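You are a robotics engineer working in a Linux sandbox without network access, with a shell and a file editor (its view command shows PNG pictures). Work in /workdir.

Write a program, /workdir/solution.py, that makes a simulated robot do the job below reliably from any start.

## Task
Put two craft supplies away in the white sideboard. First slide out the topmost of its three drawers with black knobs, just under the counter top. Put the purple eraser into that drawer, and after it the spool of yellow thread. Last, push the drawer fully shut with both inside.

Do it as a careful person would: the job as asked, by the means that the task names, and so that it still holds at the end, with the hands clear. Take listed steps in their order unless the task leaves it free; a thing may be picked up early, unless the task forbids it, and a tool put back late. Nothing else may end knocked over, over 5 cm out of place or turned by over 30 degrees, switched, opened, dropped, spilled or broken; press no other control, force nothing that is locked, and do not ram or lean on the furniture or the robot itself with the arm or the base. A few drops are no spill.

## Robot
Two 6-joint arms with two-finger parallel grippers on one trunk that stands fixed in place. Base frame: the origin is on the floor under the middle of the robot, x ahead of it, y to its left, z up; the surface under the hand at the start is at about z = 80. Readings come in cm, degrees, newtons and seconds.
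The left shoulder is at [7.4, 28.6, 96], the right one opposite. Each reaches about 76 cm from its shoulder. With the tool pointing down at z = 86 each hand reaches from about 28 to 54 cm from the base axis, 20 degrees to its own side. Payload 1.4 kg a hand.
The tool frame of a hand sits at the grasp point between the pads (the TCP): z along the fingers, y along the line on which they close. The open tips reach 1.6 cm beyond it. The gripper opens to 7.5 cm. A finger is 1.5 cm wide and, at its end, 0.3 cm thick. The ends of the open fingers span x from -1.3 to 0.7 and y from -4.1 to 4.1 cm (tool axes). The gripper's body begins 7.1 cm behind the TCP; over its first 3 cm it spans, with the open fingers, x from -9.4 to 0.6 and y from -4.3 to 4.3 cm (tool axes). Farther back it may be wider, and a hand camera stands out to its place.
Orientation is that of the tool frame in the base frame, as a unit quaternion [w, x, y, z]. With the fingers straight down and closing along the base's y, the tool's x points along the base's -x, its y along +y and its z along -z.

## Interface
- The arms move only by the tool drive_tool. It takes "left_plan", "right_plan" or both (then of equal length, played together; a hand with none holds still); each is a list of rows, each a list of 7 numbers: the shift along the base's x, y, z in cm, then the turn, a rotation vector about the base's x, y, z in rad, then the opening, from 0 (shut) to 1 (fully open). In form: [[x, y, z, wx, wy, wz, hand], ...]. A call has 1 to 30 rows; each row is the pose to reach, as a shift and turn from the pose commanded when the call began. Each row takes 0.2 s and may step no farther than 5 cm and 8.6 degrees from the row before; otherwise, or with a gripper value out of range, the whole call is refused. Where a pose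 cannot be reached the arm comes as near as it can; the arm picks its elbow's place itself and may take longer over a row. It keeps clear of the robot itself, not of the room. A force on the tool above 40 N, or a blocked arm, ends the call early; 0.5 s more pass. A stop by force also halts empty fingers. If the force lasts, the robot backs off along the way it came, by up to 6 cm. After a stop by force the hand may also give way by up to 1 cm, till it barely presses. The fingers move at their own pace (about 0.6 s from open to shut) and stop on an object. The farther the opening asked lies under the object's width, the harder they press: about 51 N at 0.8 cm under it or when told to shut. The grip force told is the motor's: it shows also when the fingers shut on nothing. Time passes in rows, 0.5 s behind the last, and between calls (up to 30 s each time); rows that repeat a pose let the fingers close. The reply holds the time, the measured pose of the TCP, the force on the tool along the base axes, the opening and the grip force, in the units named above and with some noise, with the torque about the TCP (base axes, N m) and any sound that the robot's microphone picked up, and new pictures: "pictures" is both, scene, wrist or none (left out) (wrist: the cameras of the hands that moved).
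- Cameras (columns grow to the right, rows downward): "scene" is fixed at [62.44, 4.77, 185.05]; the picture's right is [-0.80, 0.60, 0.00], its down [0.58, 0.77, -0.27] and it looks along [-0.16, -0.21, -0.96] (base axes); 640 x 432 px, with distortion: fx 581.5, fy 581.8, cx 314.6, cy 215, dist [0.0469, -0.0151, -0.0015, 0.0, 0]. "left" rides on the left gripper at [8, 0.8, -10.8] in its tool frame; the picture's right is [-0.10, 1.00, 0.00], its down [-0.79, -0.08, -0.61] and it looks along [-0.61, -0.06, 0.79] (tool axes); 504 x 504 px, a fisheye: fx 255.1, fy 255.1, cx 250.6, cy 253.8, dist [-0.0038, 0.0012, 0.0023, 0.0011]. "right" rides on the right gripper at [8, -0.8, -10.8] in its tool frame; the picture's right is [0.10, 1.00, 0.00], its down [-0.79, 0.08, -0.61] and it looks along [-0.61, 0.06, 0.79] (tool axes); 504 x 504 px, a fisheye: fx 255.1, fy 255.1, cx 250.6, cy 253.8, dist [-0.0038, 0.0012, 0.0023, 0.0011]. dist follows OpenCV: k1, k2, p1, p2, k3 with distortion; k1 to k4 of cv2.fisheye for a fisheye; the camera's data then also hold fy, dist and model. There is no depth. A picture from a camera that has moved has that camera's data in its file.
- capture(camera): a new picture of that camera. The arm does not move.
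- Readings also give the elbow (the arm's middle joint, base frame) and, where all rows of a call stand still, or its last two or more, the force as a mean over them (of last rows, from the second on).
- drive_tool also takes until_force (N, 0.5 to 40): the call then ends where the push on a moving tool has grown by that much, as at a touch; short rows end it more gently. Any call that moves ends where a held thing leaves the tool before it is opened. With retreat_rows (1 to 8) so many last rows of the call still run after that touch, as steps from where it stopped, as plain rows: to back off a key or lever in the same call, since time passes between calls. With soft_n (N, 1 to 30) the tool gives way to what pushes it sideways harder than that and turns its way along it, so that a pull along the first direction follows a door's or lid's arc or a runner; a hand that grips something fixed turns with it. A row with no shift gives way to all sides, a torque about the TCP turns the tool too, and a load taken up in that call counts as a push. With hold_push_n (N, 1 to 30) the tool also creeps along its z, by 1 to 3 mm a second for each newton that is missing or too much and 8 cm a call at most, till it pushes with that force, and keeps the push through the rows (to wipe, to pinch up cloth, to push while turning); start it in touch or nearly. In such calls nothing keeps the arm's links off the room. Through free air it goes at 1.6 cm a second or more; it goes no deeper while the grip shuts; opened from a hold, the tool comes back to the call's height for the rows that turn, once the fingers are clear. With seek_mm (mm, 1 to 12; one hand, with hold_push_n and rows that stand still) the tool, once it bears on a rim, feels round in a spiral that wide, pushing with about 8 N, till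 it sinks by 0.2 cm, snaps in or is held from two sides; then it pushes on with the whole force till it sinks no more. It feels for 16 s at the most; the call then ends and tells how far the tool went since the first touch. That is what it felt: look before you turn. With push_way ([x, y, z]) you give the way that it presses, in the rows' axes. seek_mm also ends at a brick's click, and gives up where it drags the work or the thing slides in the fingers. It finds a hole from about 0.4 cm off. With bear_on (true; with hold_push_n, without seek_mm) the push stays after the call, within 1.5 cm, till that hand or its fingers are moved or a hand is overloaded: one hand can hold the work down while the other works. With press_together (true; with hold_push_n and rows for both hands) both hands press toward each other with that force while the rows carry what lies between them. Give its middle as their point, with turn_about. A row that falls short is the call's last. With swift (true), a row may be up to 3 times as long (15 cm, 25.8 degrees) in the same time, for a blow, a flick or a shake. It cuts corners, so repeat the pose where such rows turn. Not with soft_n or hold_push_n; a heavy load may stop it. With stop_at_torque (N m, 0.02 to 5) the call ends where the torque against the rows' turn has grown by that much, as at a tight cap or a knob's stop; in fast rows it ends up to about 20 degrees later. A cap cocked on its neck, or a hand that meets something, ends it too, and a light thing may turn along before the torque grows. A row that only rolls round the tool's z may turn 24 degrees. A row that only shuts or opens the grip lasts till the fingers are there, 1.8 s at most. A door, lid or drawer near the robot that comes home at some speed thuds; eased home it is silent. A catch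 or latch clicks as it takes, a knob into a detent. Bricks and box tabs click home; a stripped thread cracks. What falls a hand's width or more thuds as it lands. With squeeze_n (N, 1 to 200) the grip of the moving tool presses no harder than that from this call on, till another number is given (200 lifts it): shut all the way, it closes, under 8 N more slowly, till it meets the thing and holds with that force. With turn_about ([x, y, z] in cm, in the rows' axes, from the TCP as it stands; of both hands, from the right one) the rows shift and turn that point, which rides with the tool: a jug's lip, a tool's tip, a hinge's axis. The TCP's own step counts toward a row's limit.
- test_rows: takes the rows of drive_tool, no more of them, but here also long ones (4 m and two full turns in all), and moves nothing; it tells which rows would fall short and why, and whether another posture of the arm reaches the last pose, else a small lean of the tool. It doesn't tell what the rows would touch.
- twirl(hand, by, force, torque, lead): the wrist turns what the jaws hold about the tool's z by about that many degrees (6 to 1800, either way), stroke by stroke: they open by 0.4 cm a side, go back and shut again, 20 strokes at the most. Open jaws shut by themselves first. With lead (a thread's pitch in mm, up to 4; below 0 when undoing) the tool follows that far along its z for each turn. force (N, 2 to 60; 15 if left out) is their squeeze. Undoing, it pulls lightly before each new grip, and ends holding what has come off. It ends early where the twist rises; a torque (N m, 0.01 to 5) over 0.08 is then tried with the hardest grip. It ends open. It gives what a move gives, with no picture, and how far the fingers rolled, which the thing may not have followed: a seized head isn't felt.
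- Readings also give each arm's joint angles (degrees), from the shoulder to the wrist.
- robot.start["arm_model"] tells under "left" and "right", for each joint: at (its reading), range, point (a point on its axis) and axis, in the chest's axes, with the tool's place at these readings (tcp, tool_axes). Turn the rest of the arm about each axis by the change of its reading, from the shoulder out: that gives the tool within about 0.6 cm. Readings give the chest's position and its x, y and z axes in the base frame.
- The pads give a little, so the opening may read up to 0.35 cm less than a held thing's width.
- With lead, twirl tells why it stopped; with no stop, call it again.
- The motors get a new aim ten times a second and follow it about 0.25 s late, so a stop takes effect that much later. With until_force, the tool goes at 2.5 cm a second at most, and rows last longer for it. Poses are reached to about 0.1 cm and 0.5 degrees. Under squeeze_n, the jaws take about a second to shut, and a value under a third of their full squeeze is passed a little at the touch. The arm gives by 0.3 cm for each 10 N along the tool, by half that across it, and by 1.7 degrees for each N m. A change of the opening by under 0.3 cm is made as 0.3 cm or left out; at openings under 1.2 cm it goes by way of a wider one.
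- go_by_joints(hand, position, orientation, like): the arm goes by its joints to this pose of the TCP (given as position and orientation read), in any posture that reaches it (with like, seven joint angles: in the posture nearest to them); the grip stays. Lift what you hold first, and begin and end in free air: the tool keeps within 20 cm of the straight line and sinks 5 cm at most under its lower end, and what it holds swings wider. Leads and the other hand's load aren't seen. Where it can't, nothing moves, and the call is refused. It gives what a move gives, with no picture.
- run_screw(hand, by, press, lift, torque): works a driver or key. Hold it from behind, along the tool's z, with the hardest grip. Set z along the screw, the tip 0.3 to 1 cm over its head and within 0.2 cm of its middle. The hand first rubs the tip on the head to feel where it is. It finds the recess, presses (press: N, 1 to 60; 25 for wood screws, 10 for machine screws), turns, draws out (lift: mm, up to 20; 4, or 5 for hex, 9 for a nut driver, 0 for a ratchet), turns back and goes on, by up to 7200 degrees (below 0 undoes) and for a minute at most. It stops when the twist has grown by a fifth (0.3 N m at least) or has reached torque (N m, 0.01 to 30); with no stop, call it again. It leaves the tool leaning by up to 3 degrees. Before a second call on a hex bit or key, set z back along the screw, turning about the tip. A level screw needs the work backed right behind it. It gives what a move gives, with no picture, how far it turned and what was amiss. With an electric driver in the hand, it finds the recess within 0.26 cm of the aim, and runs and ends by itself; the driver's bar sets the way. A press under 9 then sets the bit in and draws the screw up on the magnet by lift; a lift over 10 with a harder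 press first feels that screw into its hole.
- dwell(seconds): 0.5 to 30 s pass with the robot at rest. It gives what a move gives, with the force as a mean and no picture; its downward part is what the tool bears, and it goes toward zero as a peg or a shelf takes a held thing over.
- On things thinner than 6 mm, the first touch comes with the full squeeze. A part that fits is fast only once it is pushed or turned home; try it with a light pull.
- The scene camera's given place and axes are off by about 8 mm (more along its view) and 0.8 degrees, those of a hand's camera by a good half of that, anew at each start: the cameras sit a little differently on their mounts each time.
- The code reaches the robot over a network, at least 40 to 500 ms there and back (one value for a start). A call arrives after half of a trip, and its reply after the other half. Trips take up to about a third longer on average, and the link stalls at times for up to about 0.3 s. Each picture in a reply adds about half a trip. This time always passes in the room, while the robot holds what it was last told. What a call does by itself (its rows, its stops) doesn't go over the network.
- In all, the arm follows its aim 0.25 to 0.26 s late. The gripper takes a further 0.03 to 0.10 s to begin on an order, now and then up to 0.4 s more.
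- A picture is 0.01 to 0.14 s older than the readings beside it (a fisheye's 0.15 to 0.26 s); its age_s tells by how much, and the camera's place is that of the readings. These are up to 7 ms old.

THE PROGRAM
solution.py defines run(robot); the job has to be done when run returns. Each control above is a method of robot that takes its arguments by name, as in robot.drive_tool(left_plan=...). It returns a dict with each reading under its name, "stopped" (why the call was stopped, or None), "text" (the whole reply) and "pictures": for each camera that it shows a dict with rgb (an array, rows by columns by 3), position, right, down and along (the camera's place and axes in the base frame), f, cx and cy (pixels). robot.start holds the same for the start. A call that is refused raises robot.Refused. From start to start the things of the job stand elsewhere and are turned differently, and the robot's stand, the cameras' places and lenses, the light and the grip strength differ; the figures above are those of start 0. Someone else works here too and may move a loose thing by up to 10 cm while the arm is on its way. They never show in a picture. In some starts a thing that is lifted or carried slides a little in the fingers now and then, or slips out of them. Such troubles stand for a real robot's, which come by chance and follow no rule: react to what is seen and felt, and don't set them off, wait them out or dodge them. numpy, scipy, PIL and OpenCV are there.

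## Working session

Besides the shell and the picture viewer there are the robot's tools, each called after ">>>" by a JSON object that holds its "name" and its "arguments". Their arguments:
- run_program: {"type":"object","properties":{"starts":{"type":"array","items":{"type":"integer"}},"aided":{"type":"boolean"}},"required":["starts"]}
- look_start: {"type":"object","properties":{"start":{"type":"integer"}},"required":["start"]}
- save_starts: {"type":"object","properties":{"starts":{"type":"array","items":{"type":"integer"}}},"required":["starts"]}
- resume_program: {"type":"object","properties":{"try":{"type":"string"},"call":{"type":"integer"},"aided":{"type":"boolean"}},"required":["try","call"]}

Start 0 reads:
t: 0.0
left_position: [26.97, 4.75, 100.01]
left_orientation: [0.004, 0.002, 1.0, -0.001]
left_ft_force: [-0.3, -0.1, 0.2]
left_wrist_torque: [-0.01, 0.0, 0.03]
left_opening: 7.51
left_finger_force: 0.0
left_joint angles: [45.0, 19.0, 0.0, 77.6, 82.9, 90.2, 44.8]
left_elbow: [13.49, 22.5, 121.0]
right_position: [22.81, -49.64, 99.9]
right_orientation: [0.001, 0.002, 1.0, -0.008]
right_ft_force: [-0.2, 0.5, -0.9]
right_wrist_torque: [0.01, -0.01, -0.01]
right_opening: 7.51
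right_finger_force: 0.0
right_joint angles: [-42.5, 3.2, 0.0, 97.0, 79.2, 90.6, -42.3]
right_elbow: [8.6, -32.4, 122.4]
chest position: [-0.01, -0.0, 96.0]
chest axes: [[1.0, 0.0002, 0.0], [-0.0002, 1.0, 0.0], [0.0, 0.0, 1.0]]
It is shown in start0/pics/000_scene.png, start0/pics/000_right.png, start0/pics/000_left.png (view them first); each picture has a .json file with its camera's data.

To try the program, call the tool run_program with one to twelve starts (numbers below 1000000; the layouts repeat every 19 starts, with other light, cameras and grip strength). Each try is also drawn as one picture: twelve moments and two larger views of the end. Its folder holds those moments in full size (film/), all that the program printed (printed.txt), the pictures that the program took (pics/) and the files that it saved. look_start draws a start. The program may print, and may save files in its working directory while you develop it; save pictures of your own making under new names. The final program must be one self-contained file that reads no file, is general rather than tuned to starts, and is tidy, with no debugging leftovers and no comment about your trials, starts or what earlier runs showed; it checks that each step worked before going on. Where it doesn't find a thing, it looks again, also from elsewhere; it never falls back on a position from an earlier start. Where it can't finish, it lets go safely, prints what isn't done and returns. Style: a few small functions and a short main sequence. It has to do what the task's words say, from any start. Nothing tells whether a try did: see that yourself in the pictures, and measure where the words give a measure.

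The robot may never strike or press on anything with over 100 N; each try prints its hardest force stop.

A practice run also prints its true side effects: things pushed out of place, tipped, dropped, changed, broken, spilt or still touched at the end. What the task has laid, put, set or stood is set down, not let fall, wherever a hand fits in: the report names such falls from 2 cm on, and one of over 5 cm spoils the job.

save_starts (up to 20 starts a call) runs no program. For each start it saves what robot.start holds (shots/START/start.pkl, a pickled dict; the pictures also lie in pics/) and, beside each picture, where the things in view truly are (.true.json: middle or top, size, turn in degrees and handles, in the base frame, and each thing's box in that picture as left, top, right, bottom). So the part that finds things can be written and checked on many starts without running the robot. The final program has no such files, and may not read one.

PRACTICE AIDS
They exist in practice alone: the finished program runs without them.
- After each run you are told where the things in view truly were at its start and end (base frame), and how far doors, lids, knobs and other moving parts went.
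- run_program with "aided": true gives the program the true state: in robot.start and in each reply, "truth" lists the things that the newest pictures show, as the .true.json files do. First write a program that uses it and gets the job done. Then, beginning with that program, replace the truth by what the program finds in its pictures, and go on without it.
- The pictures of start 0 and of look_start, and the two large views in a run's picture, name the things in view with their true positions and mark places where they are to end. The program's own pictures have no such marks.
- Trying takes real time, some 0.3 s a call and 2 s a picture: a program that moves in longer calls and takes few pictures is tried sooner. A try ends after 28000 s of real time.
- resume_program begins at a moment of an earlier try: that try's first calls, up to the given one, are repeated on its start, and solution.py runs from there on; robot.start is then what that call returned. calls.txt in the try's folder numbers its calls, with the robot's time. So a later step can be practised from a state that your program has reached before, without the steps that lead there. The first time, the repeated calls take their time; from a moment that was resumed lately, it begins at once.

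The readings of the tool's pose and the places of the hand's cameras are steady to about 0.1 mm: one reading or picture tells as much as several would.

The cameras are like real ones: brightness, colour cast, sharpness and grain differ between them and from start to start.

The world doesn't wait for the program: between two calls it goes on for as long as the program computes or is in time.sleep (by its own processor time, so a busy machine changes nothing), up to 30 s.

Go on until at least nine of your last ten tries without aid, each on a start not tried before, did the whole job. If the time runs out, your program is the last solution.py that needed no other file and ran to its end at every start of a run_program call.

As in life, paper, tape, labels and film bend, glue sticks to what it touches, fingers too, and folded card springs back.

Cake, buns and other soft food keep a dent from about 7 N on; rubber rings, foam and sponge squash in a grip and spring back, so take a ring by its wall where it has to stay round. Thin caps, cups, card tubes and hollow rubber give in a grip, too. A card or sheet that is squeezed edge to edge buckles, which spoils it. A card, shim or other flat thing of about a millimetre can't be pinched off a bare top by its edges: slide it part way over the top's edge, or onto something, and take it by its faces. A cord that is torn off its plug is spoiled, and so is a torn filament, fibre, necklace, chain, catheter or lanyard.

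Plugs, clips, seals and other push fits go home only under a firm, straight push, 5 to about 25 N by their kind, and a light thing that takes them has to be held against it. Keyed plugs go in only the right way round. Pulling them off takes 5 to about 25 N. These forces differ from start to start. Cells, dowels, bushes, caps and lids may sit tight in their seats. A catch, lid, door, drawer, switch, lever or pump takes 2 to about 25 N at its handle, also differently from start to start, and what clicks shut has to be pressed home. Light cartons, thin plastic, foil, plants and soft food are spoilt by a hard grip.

```bash
cd /workdir; ls -laR . | head -50; cat start0/pics/*.json
```

```text
.:
total 16
drwxr-xr-x  4 agent agent 4096 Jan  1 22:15 .
drwxr-xr-x 22 root  root  4096 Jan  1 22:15 ..
drwxr-xr-x  2 agent agent 4096 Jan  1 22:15 pics
drwxr-xr-x  3 agent agent 4096 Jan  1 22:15 start0

./pics:
total 8
drwxr-xr-x 2 agent agent 4096 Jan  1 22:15 .
drwxr-xr-x 4 agent agent 4096 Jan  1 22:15 ..

./start0:
total 12
drwxr-xr-x 3 agent agent 4096 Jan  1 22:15 .
drwxr-xr-x 4 agent agent 4096 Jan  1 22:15 ..
drwxr-xr-x 2 agent agent 4096 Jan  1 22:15 pics

./start0/pics:
total 1112
drwxr-xr-x 2 agent agent   4096 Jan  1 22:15 .
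drwxr-xr-x 3 agent agent   4096 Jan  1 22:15 ..
-rw-r--r-- 1 agent agent    270 Jan  1  1970 000_left.json
-rw-r--r-- 1 agent agent 367491 Jan  1  1970 000_left.png
-rw-r--r-- 1 agent agent    272 Jan  1  1970 000_right.json
-rw-r--r-- 1 agent agent 400981 Jan  1  1970 000_right.png
-rw-r--r-- 1 agent agent    270 Jan  1  1970 000_scene.json
-rw-r--r-- 1 agent agent 345375 Jan  1  1970 000_scene.png
{"position": [18.97, 5.6, 110.78], "right": [0.0994, 0.995, -0.0002], "down": [0.7817, -0.0779, 0.6189], "along": [0.6158, -0.0617, -0.7856], "f": 255.1, "cx": 250.6, "cy": 253.8, "fy": 255.1, "dist": [-0.0038, 0.0012, 0.0023, 0.0011], "model": "fisheye", "age_s": 0.18}{"position": [14.81, -50.27, 110.81], "right": [-0.0949, 0.9954, -0.014], "down": [0.7865, 0.0836, 0.6119], "along": [0.6103, 0.047, -0.7908], "f": 255.1, "cx": 250.6, "cy": 253.8, "fy": 255.1, "dist": [-0.0038, 0.0012, 0.0023, 0.0011], "model": "fisheye", "age_s": 0.223}{"position": [62.44, 4.77, 185.05], "right": [-0.7995, 0.6007, 0.0], "down": [0.579, 0.7706, -0.2662], "along": [-0.1599, -0.2129, -0.9639], "f": 581.5, "cx": 314.6, "cy": 215.0, "fy": 581.8, "dist": [0.0469, -0.0151, -0.0015, 0.0, 0], "model": "radial", "age_s": 0.064}
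```

View /workdir/start0/pics/000_scene.png

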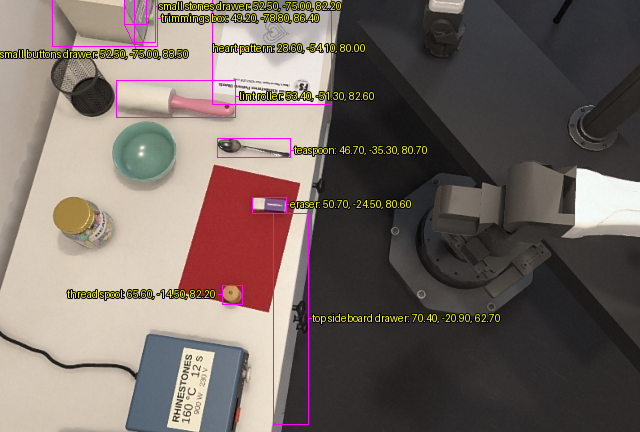

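View /workdir/start0/pics/000_right.png

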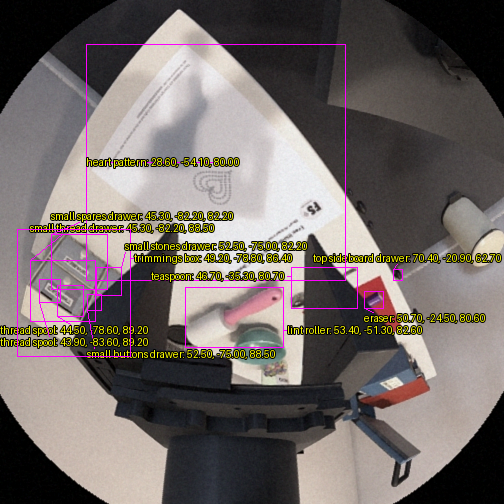

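View /workdir/start0/pics/000_left.png

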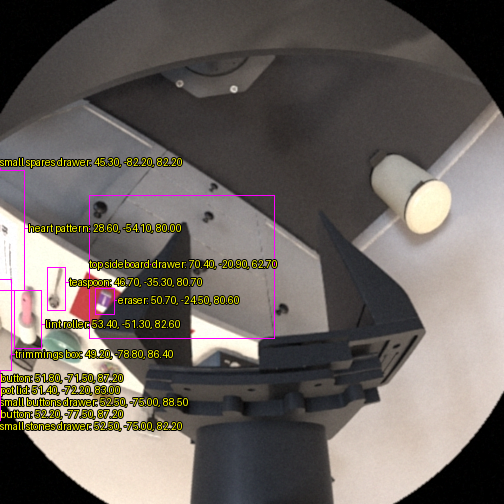

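>>> {"name": "save_starts", "arguments": {"starts": [0,1,2,3,4,5,6,7,8,9,10,11,12,13,14,15,16,17,18]}}

```text
shots/0: start.pkl, pics/000_scene.true.json, pics/000_right.true.json, pics/000_left.true.json
shots/1: start.pkl, pics/000_scene.true.json, pics/000_right.true.json, pics/000_left.true.json
shots/2: start.pkl, pics/000_scene.true.json, pics/000_right.true.json, pics/000_left.true.json
shots/3: start.pkl, pics/000_scene.true.json, pics/000_right.true.json, pics/000_left.true.json
shots/4: start.pkl, pics/000_scene.true.json, pics/000_right.true.json, pics/000_left.true.json
shots/5: start.pkl, pics/000_scene.true.json, pics/000_right.true.json, pics/000_left.true.json
shots/6: start.pkl, pics/000_scene.true.json, pics/000_right.true.json, pics/000_left.true.json
shots/7: start.pkl, pics/000_scene.true.json, pics/000_right.true.json, pics/000_left.true.json
shots/8: start.pkl, pics/000_scene.true.json, pics/000_right.true.json, pics/000_left.true.json
shots/9: start.pkl, pics/000_scene.true.json, pics/000_right.true.json, pics/000_left.true.json
shots/10: start.pkl, pics/000_scene.true.json, pics/000_right.true.json, pics/000_left.true.json
shots/11: start.pkl, pics/000_scene.true.json, pics/000_right.true.json, pics/000_left.true.json
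shots/12: start.pkl, pics/000_scene.true.json, pics/000_right.true.json, pics/000_left.true.json
shots/13: start.pkl, pics/000_scene.true.json, pics/000_right.true.json, pics/000_left.true.json
shots/14: start.pkl, pics/000_scene.true.json, pics/000_right.true.json, pics/000_left.true.json
shots/15: start.pkl, pics/000_scene.true.json, pics/000_right.true.json, pics/000_left.true.json
shots/16: start.pkl, pics/000_scene.true.json, pics/000_right.true.json, pics/000_left.true.json
shots/17: start.pkl, pics/000_scene.true.json, pics/000_right.true.json, pics/000_left.true.json
shots/18: start.pkl, pics/000_scene.true.json, pics/000_right.true.json, pics/000_left.true.json
```

```bash
cd /workdir; ls -R shots/0; cat shots/0/pics/000_scene.true.json; echo; cat shots/0/pics/000_left.true.json; echo; python3 -c "
import pickle
d=pickle.load(open('shots/0/start.pkl','rb'))
for k,v in d.items():
    if k=='pictures':
        for c,p in v.items(): print(c,{a:(b if a!='rgb' else b.shape) for a,b in p.items()})
    else: print(k,':',v)
"; nproc; free -g; python3 -V; pip list 2>/dev/null
```

```text
shots/0:
pics
start.pkl

shots/0/pics:
000_left.json
000_left.png
000_left.true.json
000_right.json
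000_right.png
000_right.true.json
000_scene.json
000_scene.png
000_scene.true.json
{"time_s": 0.0, "things": [{"name": "top sideboard drawer", "centre": [70.4, -20.9, 62.7], "handles": [[56.4, -6.9, 66.0]], "moves": "slides", "axis": [-0.71, 0.71, 0.0], "now": 0.0, "shut_open": [0.0, 40.8], "box": [273, 213, 308, 424]}, {"name": "eraser", "centre": [50.7, -24.5, 80.6], "size": [6.2, 2.2, 1.2], "yaw": -42.0, "tilt": 0, "foot_top_z": [80.0, 81.2], "box": [252, 197, 286, 213]}, {"name": "thread spool", "centre": [65.6, -14.5, 82.2], "size": [2.8, 2.8, 4.3], "yaw": -65.0, "tilt": 0, "foot_top_z": [80.0, 84.3], "box": [222, 285, 242, 304]}, {"name": "heart pattern", "centre": [28.6, -54.1, 80.0], "corners": [[26.2, -72.1, 80.0], [46.5, -50.4, 80.0], [31.1, -36.1, 80.0], [10.8, -57.8, 80.0]], "top_z": 80.0, "own_corners": [[31.1, -36.1, 80.0], [10.8, -57.8, 80.0], [26.2, -72.1, 80.0], [46.5, -50.4, 80.0]], "lies_open": 1.0, "box": [212, -7, 331, 104]}, {"name": "teaspoon", "centre": [46.7, -35.3, 80.7], "size": [14.0, 2.9, 1.4], "yaw": -45.0, "tilt": 0, "foot_top_z": [80.0, 81.4], "handles": [[45.3, -34.0, 80.7]], "box": [217, 138, 290, 157]}, {"name": "thread spool", "centre": [44.5, -78.6, 89.2], "size": [2.8, 2.8, 4.3], "yaw": -135.0, "tilt": 0, "foot_top_z": [87.0, 91.3]}, {"name": "lint roller", "centre": [53.4, -51.3, 82.6], "size": [21.7, 5.1, 5.1], "yaw": -45.0, "tilt": 0, "foot_top_z": [80.0, 85.1], "handles": [[49.4, -47.3, 82.6]], "box": [116, 80, 235, 117]}, {"name": "button", "centre": [51.8, -71.5, 87.2], "size": [2.2, 2.1, 0.4], "yaw": -135.0, "tilt": 0, "foot_top_z": [87.0, 87.4]}, {"name": "pot lid", "centre": [51.4, -72.2, 83.0], "size": [3.8, 3.7, 0.8], "yaw": -135.0, "tilt": 0, "foot_top_z": [82.6, 83.4]}, {"name": "small buttons drawer", "centre": [52.5, -75.0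, 88.5], "handles": [[47.3, -69.8, 88.6]], "moves": "slides", "axis": [-0.71, 0.71, 0.0], "now": 0.0, "shut_open": [0.0, 9.0], "box": [124, -8, 146, 24]}, {"name": "small thread drawer", "centre": [45.3, -82.2, 88.5], "handles": [[40.1, -77.0, 88.6]], "moves": "slides", "axis": [-0.71, 0.71, 0.0], "now": 0.0, "shut_open": [0.0, 9.0]}, {"name": "thread spool", "centre": [43.9, -83.6, 89.2], "size": [2.8, 2.8, 4.3], "yaw": -85.0, "tilt": 0, "foot_top_z": [87.0, 91.3]}, {"name": "button", "centre": [52.2, -77.5, 87.2], "size": [2.2, 2.1, 0.4], "yaw": -15.0, "tilt": 0, "foot_top_z": [87.0, 87.4]}, {"name": "trimmings box", "centre": [49.2, -78.8, 86.4], "size": [20.6, 13.0, 12.9], "yaw": -135.0, "tilt": 0, "foot_top_z": [80.0, 92.9], "box": [52, -9, 157, 46]}, {"name": "small stones drawer", "centre": [52.5, -75.0, 82.2], "handles": [[47.3, -69.8, 82.3]], "moves": "slides", "axis": [-0.71, 0.71, 0.0], "now": 0.0, "shut_open": [0.0, 9.0], "box": [134, -8, 155, 42]}, {"name": "small spares drawer", "centre": [45.3, -82.2, 82.2], "handles": [[40.1, -77.0, 82.3]], "moves": "slides", "axis": [-0.71, 0.71, 0.0], "now": 0.0, "shut_open": [0.0, 9.0]}]}
{"time_s": 0.0, "things": [{"name": "top sideboard drawer", "centre": [70.4, -20.9, 62.7], "handles": [[56.4, -6.9, 66.0]], "moves": "slides", "axis": [-0.71, 0.71, 0.0], "now": 0.0, "shut_open": [0.0, 40.8], "box": [89, 195, 274, 338]}, {"name": "eraser", "centre": [50.7, -24.5, 80.6], "size": [6.2, 2.2, 1.2], "yaw": -42.0, "tilt": 0, "foot_top_z": [80.0, 81.2], "box": [95, 288, 114, 314]}, {"name": "thread spool", "centre": [65.6, -14.5, 82.2], "size": [2.8, 2.8, 4.3], "yaw": -65.0, "tilt": 0, "foot_top_z": [80.0, 84.3]}, {"name": "heart pattern", "centre": [28.6, -54.1, 80.0], "corners": [[26.2, -72.1, 80.0], [46.5, -50.4, 80.0], [31.1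, -36.1, 80.0], [10.8, -57.8, 80.0]], "top_z": 80.0, "own_corners": [[31.1, -36.1, 80.0], [10.8, -57.8, 80.0], [26.2, -72.1, 80.0], [46.5, -50.4, 80.0]], "lies_open": 1.0, "box": [-39, 170, 24, 290]}, {"name": "teaspoon", "centre": [46.7, -35.3, 80.7], "size": [14.0, 2.9, 1.4], "yaw": -45.0, "tilt": 0, "foot_top_z": [80.0, 81.4], "handles": [[45.3, -34.0, 80.7]], "box": [47, 267, 65, 310]}, {"name": "thread spool", "centre": [44.5, -78.6, 89.2], "size": [2.8, 2.8, 4.3], "yaw": -135.0, "tilt": 0, "foot_top_z": [87.0, 91.3]}, {"name": "lint roller", "centre": [53.4, -51.3, 82.6], "size": [21.7, 5.1, 5.1], "yaw": -45.0, "tilt": 0, "foot_top_z": [80.0, 85.1], "handles": [[49.4, -47.3, 82.6]], "box": [14, 290, 41, 348]}, {"name": "button", "centre": [51.8, -71.5, 87.2], "size": [2.2, 2.1, 0.4], "yaw": -135.0, "tilt": 0, "foot_top_z": [87.0, 87.4], "box": [-23, 322, -17, 328]}, {"name": "pot lid", "centre": [51.4, -72.2, 83.0], "size": [3.8, 3.7, 0.8], "yaw": -135.0, "tilt": 0, "foot_top_z": [82.6, 83.4], "box": [-20, 307, -10, 319]}, {"name": "small buttons drawer", "centre": [52.5, -75.0, 88.5], "handles": [[47.3, -69.8, 88.6]], "moves": "slides", "axis": [-0.71, 0.71, 0.0], "now": 0.0, "shut_open": [0.0, 9.0], "box": [-37, 307, -10, 346]}, {"name": "small thread drawer", "centre": [45.3, -82.2, 88.5], "handles": [[40.1, -77.0, 88.6]], "moves": "slides", "axis": [-0.71, 0.71, 0.0], "now": 0.0, "shut_open": [0.0, 9.0]}, {"name": "thread spool", "centre": [43.9, -83.6, 89.2], "size": [2.8, 2.8, 4.3], "yaw": -85.0, "tilt": 0, "foot_top_z": [87.0, 91.3]}, {"name": "button", "centre": [52.2, -77.5, 87.2], "size": [2.2, 2.1, 0.4], "yaw": -15.0, "tilt": 0, "foot_top_z": [87.0, 87.4], "box": [-31, 322, -25, 328]}, {"name": "trimmings box", "centre": [49.2, -78.8, 86.4], "size": [20.6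, 13.0, 12.9], "yaw": -135.0, "tilt": 0, "foot_top_z": [80.0, 92.9], "box": [-40, 279, 11, 370]}, {"name": "small stones drawer", "centre": [52.5, -75.0, 82.2], "handles": [[47.3, -69.8, 82.3]], "moves": "slides", "axis": [-0.71, 0.71, 0.0], "now": 0.0, "shut_open": [0.0, 9.0], "box": [-38, 288, -1, 326]}, {"name": "small spares drawer", "centre": [45.3, -82.2, 82.2], "handles": [[40.1, -77.0, 82.3]], "moves": "slides", "axis": [-0.71, 0.71, 0.0], "now": 0.0, "shut_open": [0.0, 9.0], "box": [-39, 281, -27, 306]}]}
stopped : None
text : t: 0.0
left_position: [26.97, 4.75, 100.01]
left_orientation: [0.004, 0.002, 1.0, -0.001]
left_ft_force: [-0.3, -0.1, 0.2]
left_wrist_torque: [-0.01, 0.0, 0.03]
left_opening: 7.51
left_finger_force: 0.0
left_joint angles: [45.0, 19.0, 0.0, 77.6, 82.9, 90.2, 44.8]
left_elbow: [13.49, 22.5, 121.0]
right_position: [22.81, -49.64, 99.9]
right_orientation: [0.001, 0.002, 1.0, -0.008]
right_ft_force: [-0.2, 0.5, -0.9]
right_wrist_torque: [0.01, -0.01, -0.01]
right_opening: 7.51
right_finger_force: 0.0
right_joint angles: [-42.5, 3.2, 0.0, 97.0, 79.2, 90.6, -42.3]
right_elbow: [8.6, -32.4, 122.4]
chest position: [-0.01, -0.0, 96.0]
chest axes: [[1.0, 0.0002, 0.0], [-0.0002, 1.0, 0.0], [0.0, 0.0, 1.0]]
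t : 0.0
left_position : [26.97, 4.75, 100.01]
left_orientation : [0.004, 0.002, 1.0, -0.001]
left_ft_force : [-0.3, -0.1, 0.2]
left_wrist_torque : [-0.01, 0.0, 0.03]
left_opening : 7.51
left_finger_force : 0.0
left_joint angles : [45.0, 19.0, 0.0, 77.6, 82.9, 90.2, 44.8]
left_elbow : [13.49, 22.5, 121.0]
right_position : [22.81, -49.64, 99.9]
right_orientation : [0.001, 0.002, 1.0, -0.008]
right_ft_force : [-0.2, 0.5, -0.9]
right_wrist_torque : [0.01, -0.01, -0.01]
right_opening : 7.51
right_finger_force : 0.0
right_joint angles : [-42.5, 3.2, 0.0, 97.0, 79.2, 90.6, -42.3]
right_elbow : [8.6, -32.4, 122.4]
chest position : [-0.01, -0.0, 96.0]
chest axes : [[1.0, 0.0002, 0.0], [-0.0002, 1.0, 0.0], [0.0, 0.0, 1.0]]
scene {'position': array([ 62.44,   4.77, 185.05]), 'right': array([-0.7995,  0.6007,  0.    ]), 'down': array([ 0.579 ,  0.7706, -0.2662]), 'along': array([-0.1599, -0.2129, -0.9639]), 'f': 581.5, 'cx': 314.6, 'cy': 215.0, 'fy': 581.8, 'dist': array([ 0.0469, -0.0151, -0.0015,  0.    ,  0.    ]), 'model': 'radial', 'age_s': 0.064, 'rgb': (432, 640, 3)}
right {'position': array([ 14.81, -50.27, 110.81]), 'right': array([-0.0949,  0.9954, -0.014 ]), 'down': array([0.7865, 0.0836, 0.6119]), 'along': array([ 0.6103,  0.047 , -0.7908]), 'f': 255.1, 'cx': 250.6, 'cy': 253.8, 'fy': 255.1, 'dist': array([-0.0038,  0.0012,  0.0023,  0.0011]), 'model': 'fisheye', 'age_s': 0.223, 'rgb': (504, 504, 3)}
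left {'position': array([ 18.97,   5.6 , 110.78]), 'right': array([ 9.94e-02,  9.95e-01, -2.00e-04]), 'down': array([ 0.7817, -0.0779,  0.6189]), 'along': array([ 0.6158, -0.0617, -0.7856]), 'f': 255.1, 'cx': 250.6, 'cy': 253.8, 'fy': 255.1, 'dist': array([-0.0038,  0.0012,  0.0023,  0.0011]), 'model': 'fisheye', 'age_s': 0.18, 'rgb': (504, 504, 3)}
arm_model : {'left': {'at': [45.01, 19.02, 0.0, 77.62, 82.93, 90.22, 44.81], 'range': [[-148.0, 173.0], [-88.0, 118.0], [0.0, 0.0], [2.0, 175.0], [-88.0, 88.0], [2.0, 178.0], [-118.0, 118.0]], 'point': [[6.0, 30.0, -4.09], [7.41, 28.58, 0.0], [7.41, 28.58, 0.0], [13.5, 22.5, 24.96], [31.19, 4.8, 28.08], [34.02, 1.97, 20.71], [31.26, 4.75, 17.16]], 'axis': [[0.0, 0.0, -1.0], [0.7072, 0.707, 0.0], [0.0, 0.0, 0.0], [0.7072, 0.707, 0.0], [0.7072, 0.707, 0.0], [0.707, -0.7072, 0.0075], [-0.0081, 0.0026, 1.0]], 'slides': [False, False, False, False, False, False, False], 'tcp': [26.97, 4.73, 4.02], 'tool_axes': [[-1.0, 0.0035, -0.0081], [0.0035, 1.0, -0.0025], [0.0081, -0.0026, -1.0]]}, 'right': {'at': [-42.5, 3.23, 0.0, 96.97, 79.16, 90.61, -42.27], 'range': [[-148.0, 173.0], [-88.0, 118.0], [0.0, 0.0], [2.0, 175.0], [-88.0, 88.0], [2.0, 178.0], [-118.0, 118.0]], 'point': [[6.0, -30.0, -4.09], [7.48, -31.35, 0.0], [7.48, -31.35, 0.0], [8.57, -32.36, 26.36], [27.14, -49.36, 27.92], [30.11, -52.09, 20.57], [27.2, -49.47, 16.99]], 'axis': [[0.0, 0.0, 1.0], [0.6755, 0.7373, 0.0], [0.0, 0.0, 0.0], [0.6755, 0.7373, 0.0], [0.6755, 0.7373, 0.0], [-0.7373, 0.6755, -0.0111], [0.001, -0.0154, -0.9999]], 'slides': [False, False, False, False, False, False, False], 'tcp': [22.81, -49.66, 3.89], 'tool_axes': [[-1.0, 0.004, -0.0011], [0.004, 0.9999, -0.0154], [0.001, -0.0154, -0.9999]]}}
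2
               total        used        free      shared  buff/cache   available
Mem:               3           0           3           0           0           3
Swap:              0           0           0
Python 3.13.15
```

```bash
cd /workdir; mkdir -p tmp; cat > mont.py <<'E'
import pickle,numpy as np,cv2,sys
def load(s): return pickle.load(open(f'shots/{s}/start.pkl','rb'))
def mont(ims,n,name):
    ims=list(ims)
    while len(ims)%n: ims.append(np.zeros_like(ims[0]))
    m=np.vstack([np.hstack(ims[i:i+n]) for i in range(0,len(ims),n)])
    cv2.imwrite(name,m[...,::-1])
if __name__=='__main__':
  for cam,n,per in (('scene',3,9),('left',4,12),('right',4,12)):
    for k in range(0,19,per):
        ims=[]
        for s in range(k,min(19,k+per)):
            im=load(s)['pictures'][cam]['rgb'].copy()
            cv2.putText(im,str(s),(5,25),0,1,(0,255,0),2);ims.append(im)
        mont(ims,n,f'tmp/m_{cam}_{k}.png')
E
python3 mont.py; ls tmp
```

```text
m_left_0.png
m_left_12.png
m_right_0.png
m_right_12.png
m_scene_0.png
m_scene_18.png
m_scene_9.png
```

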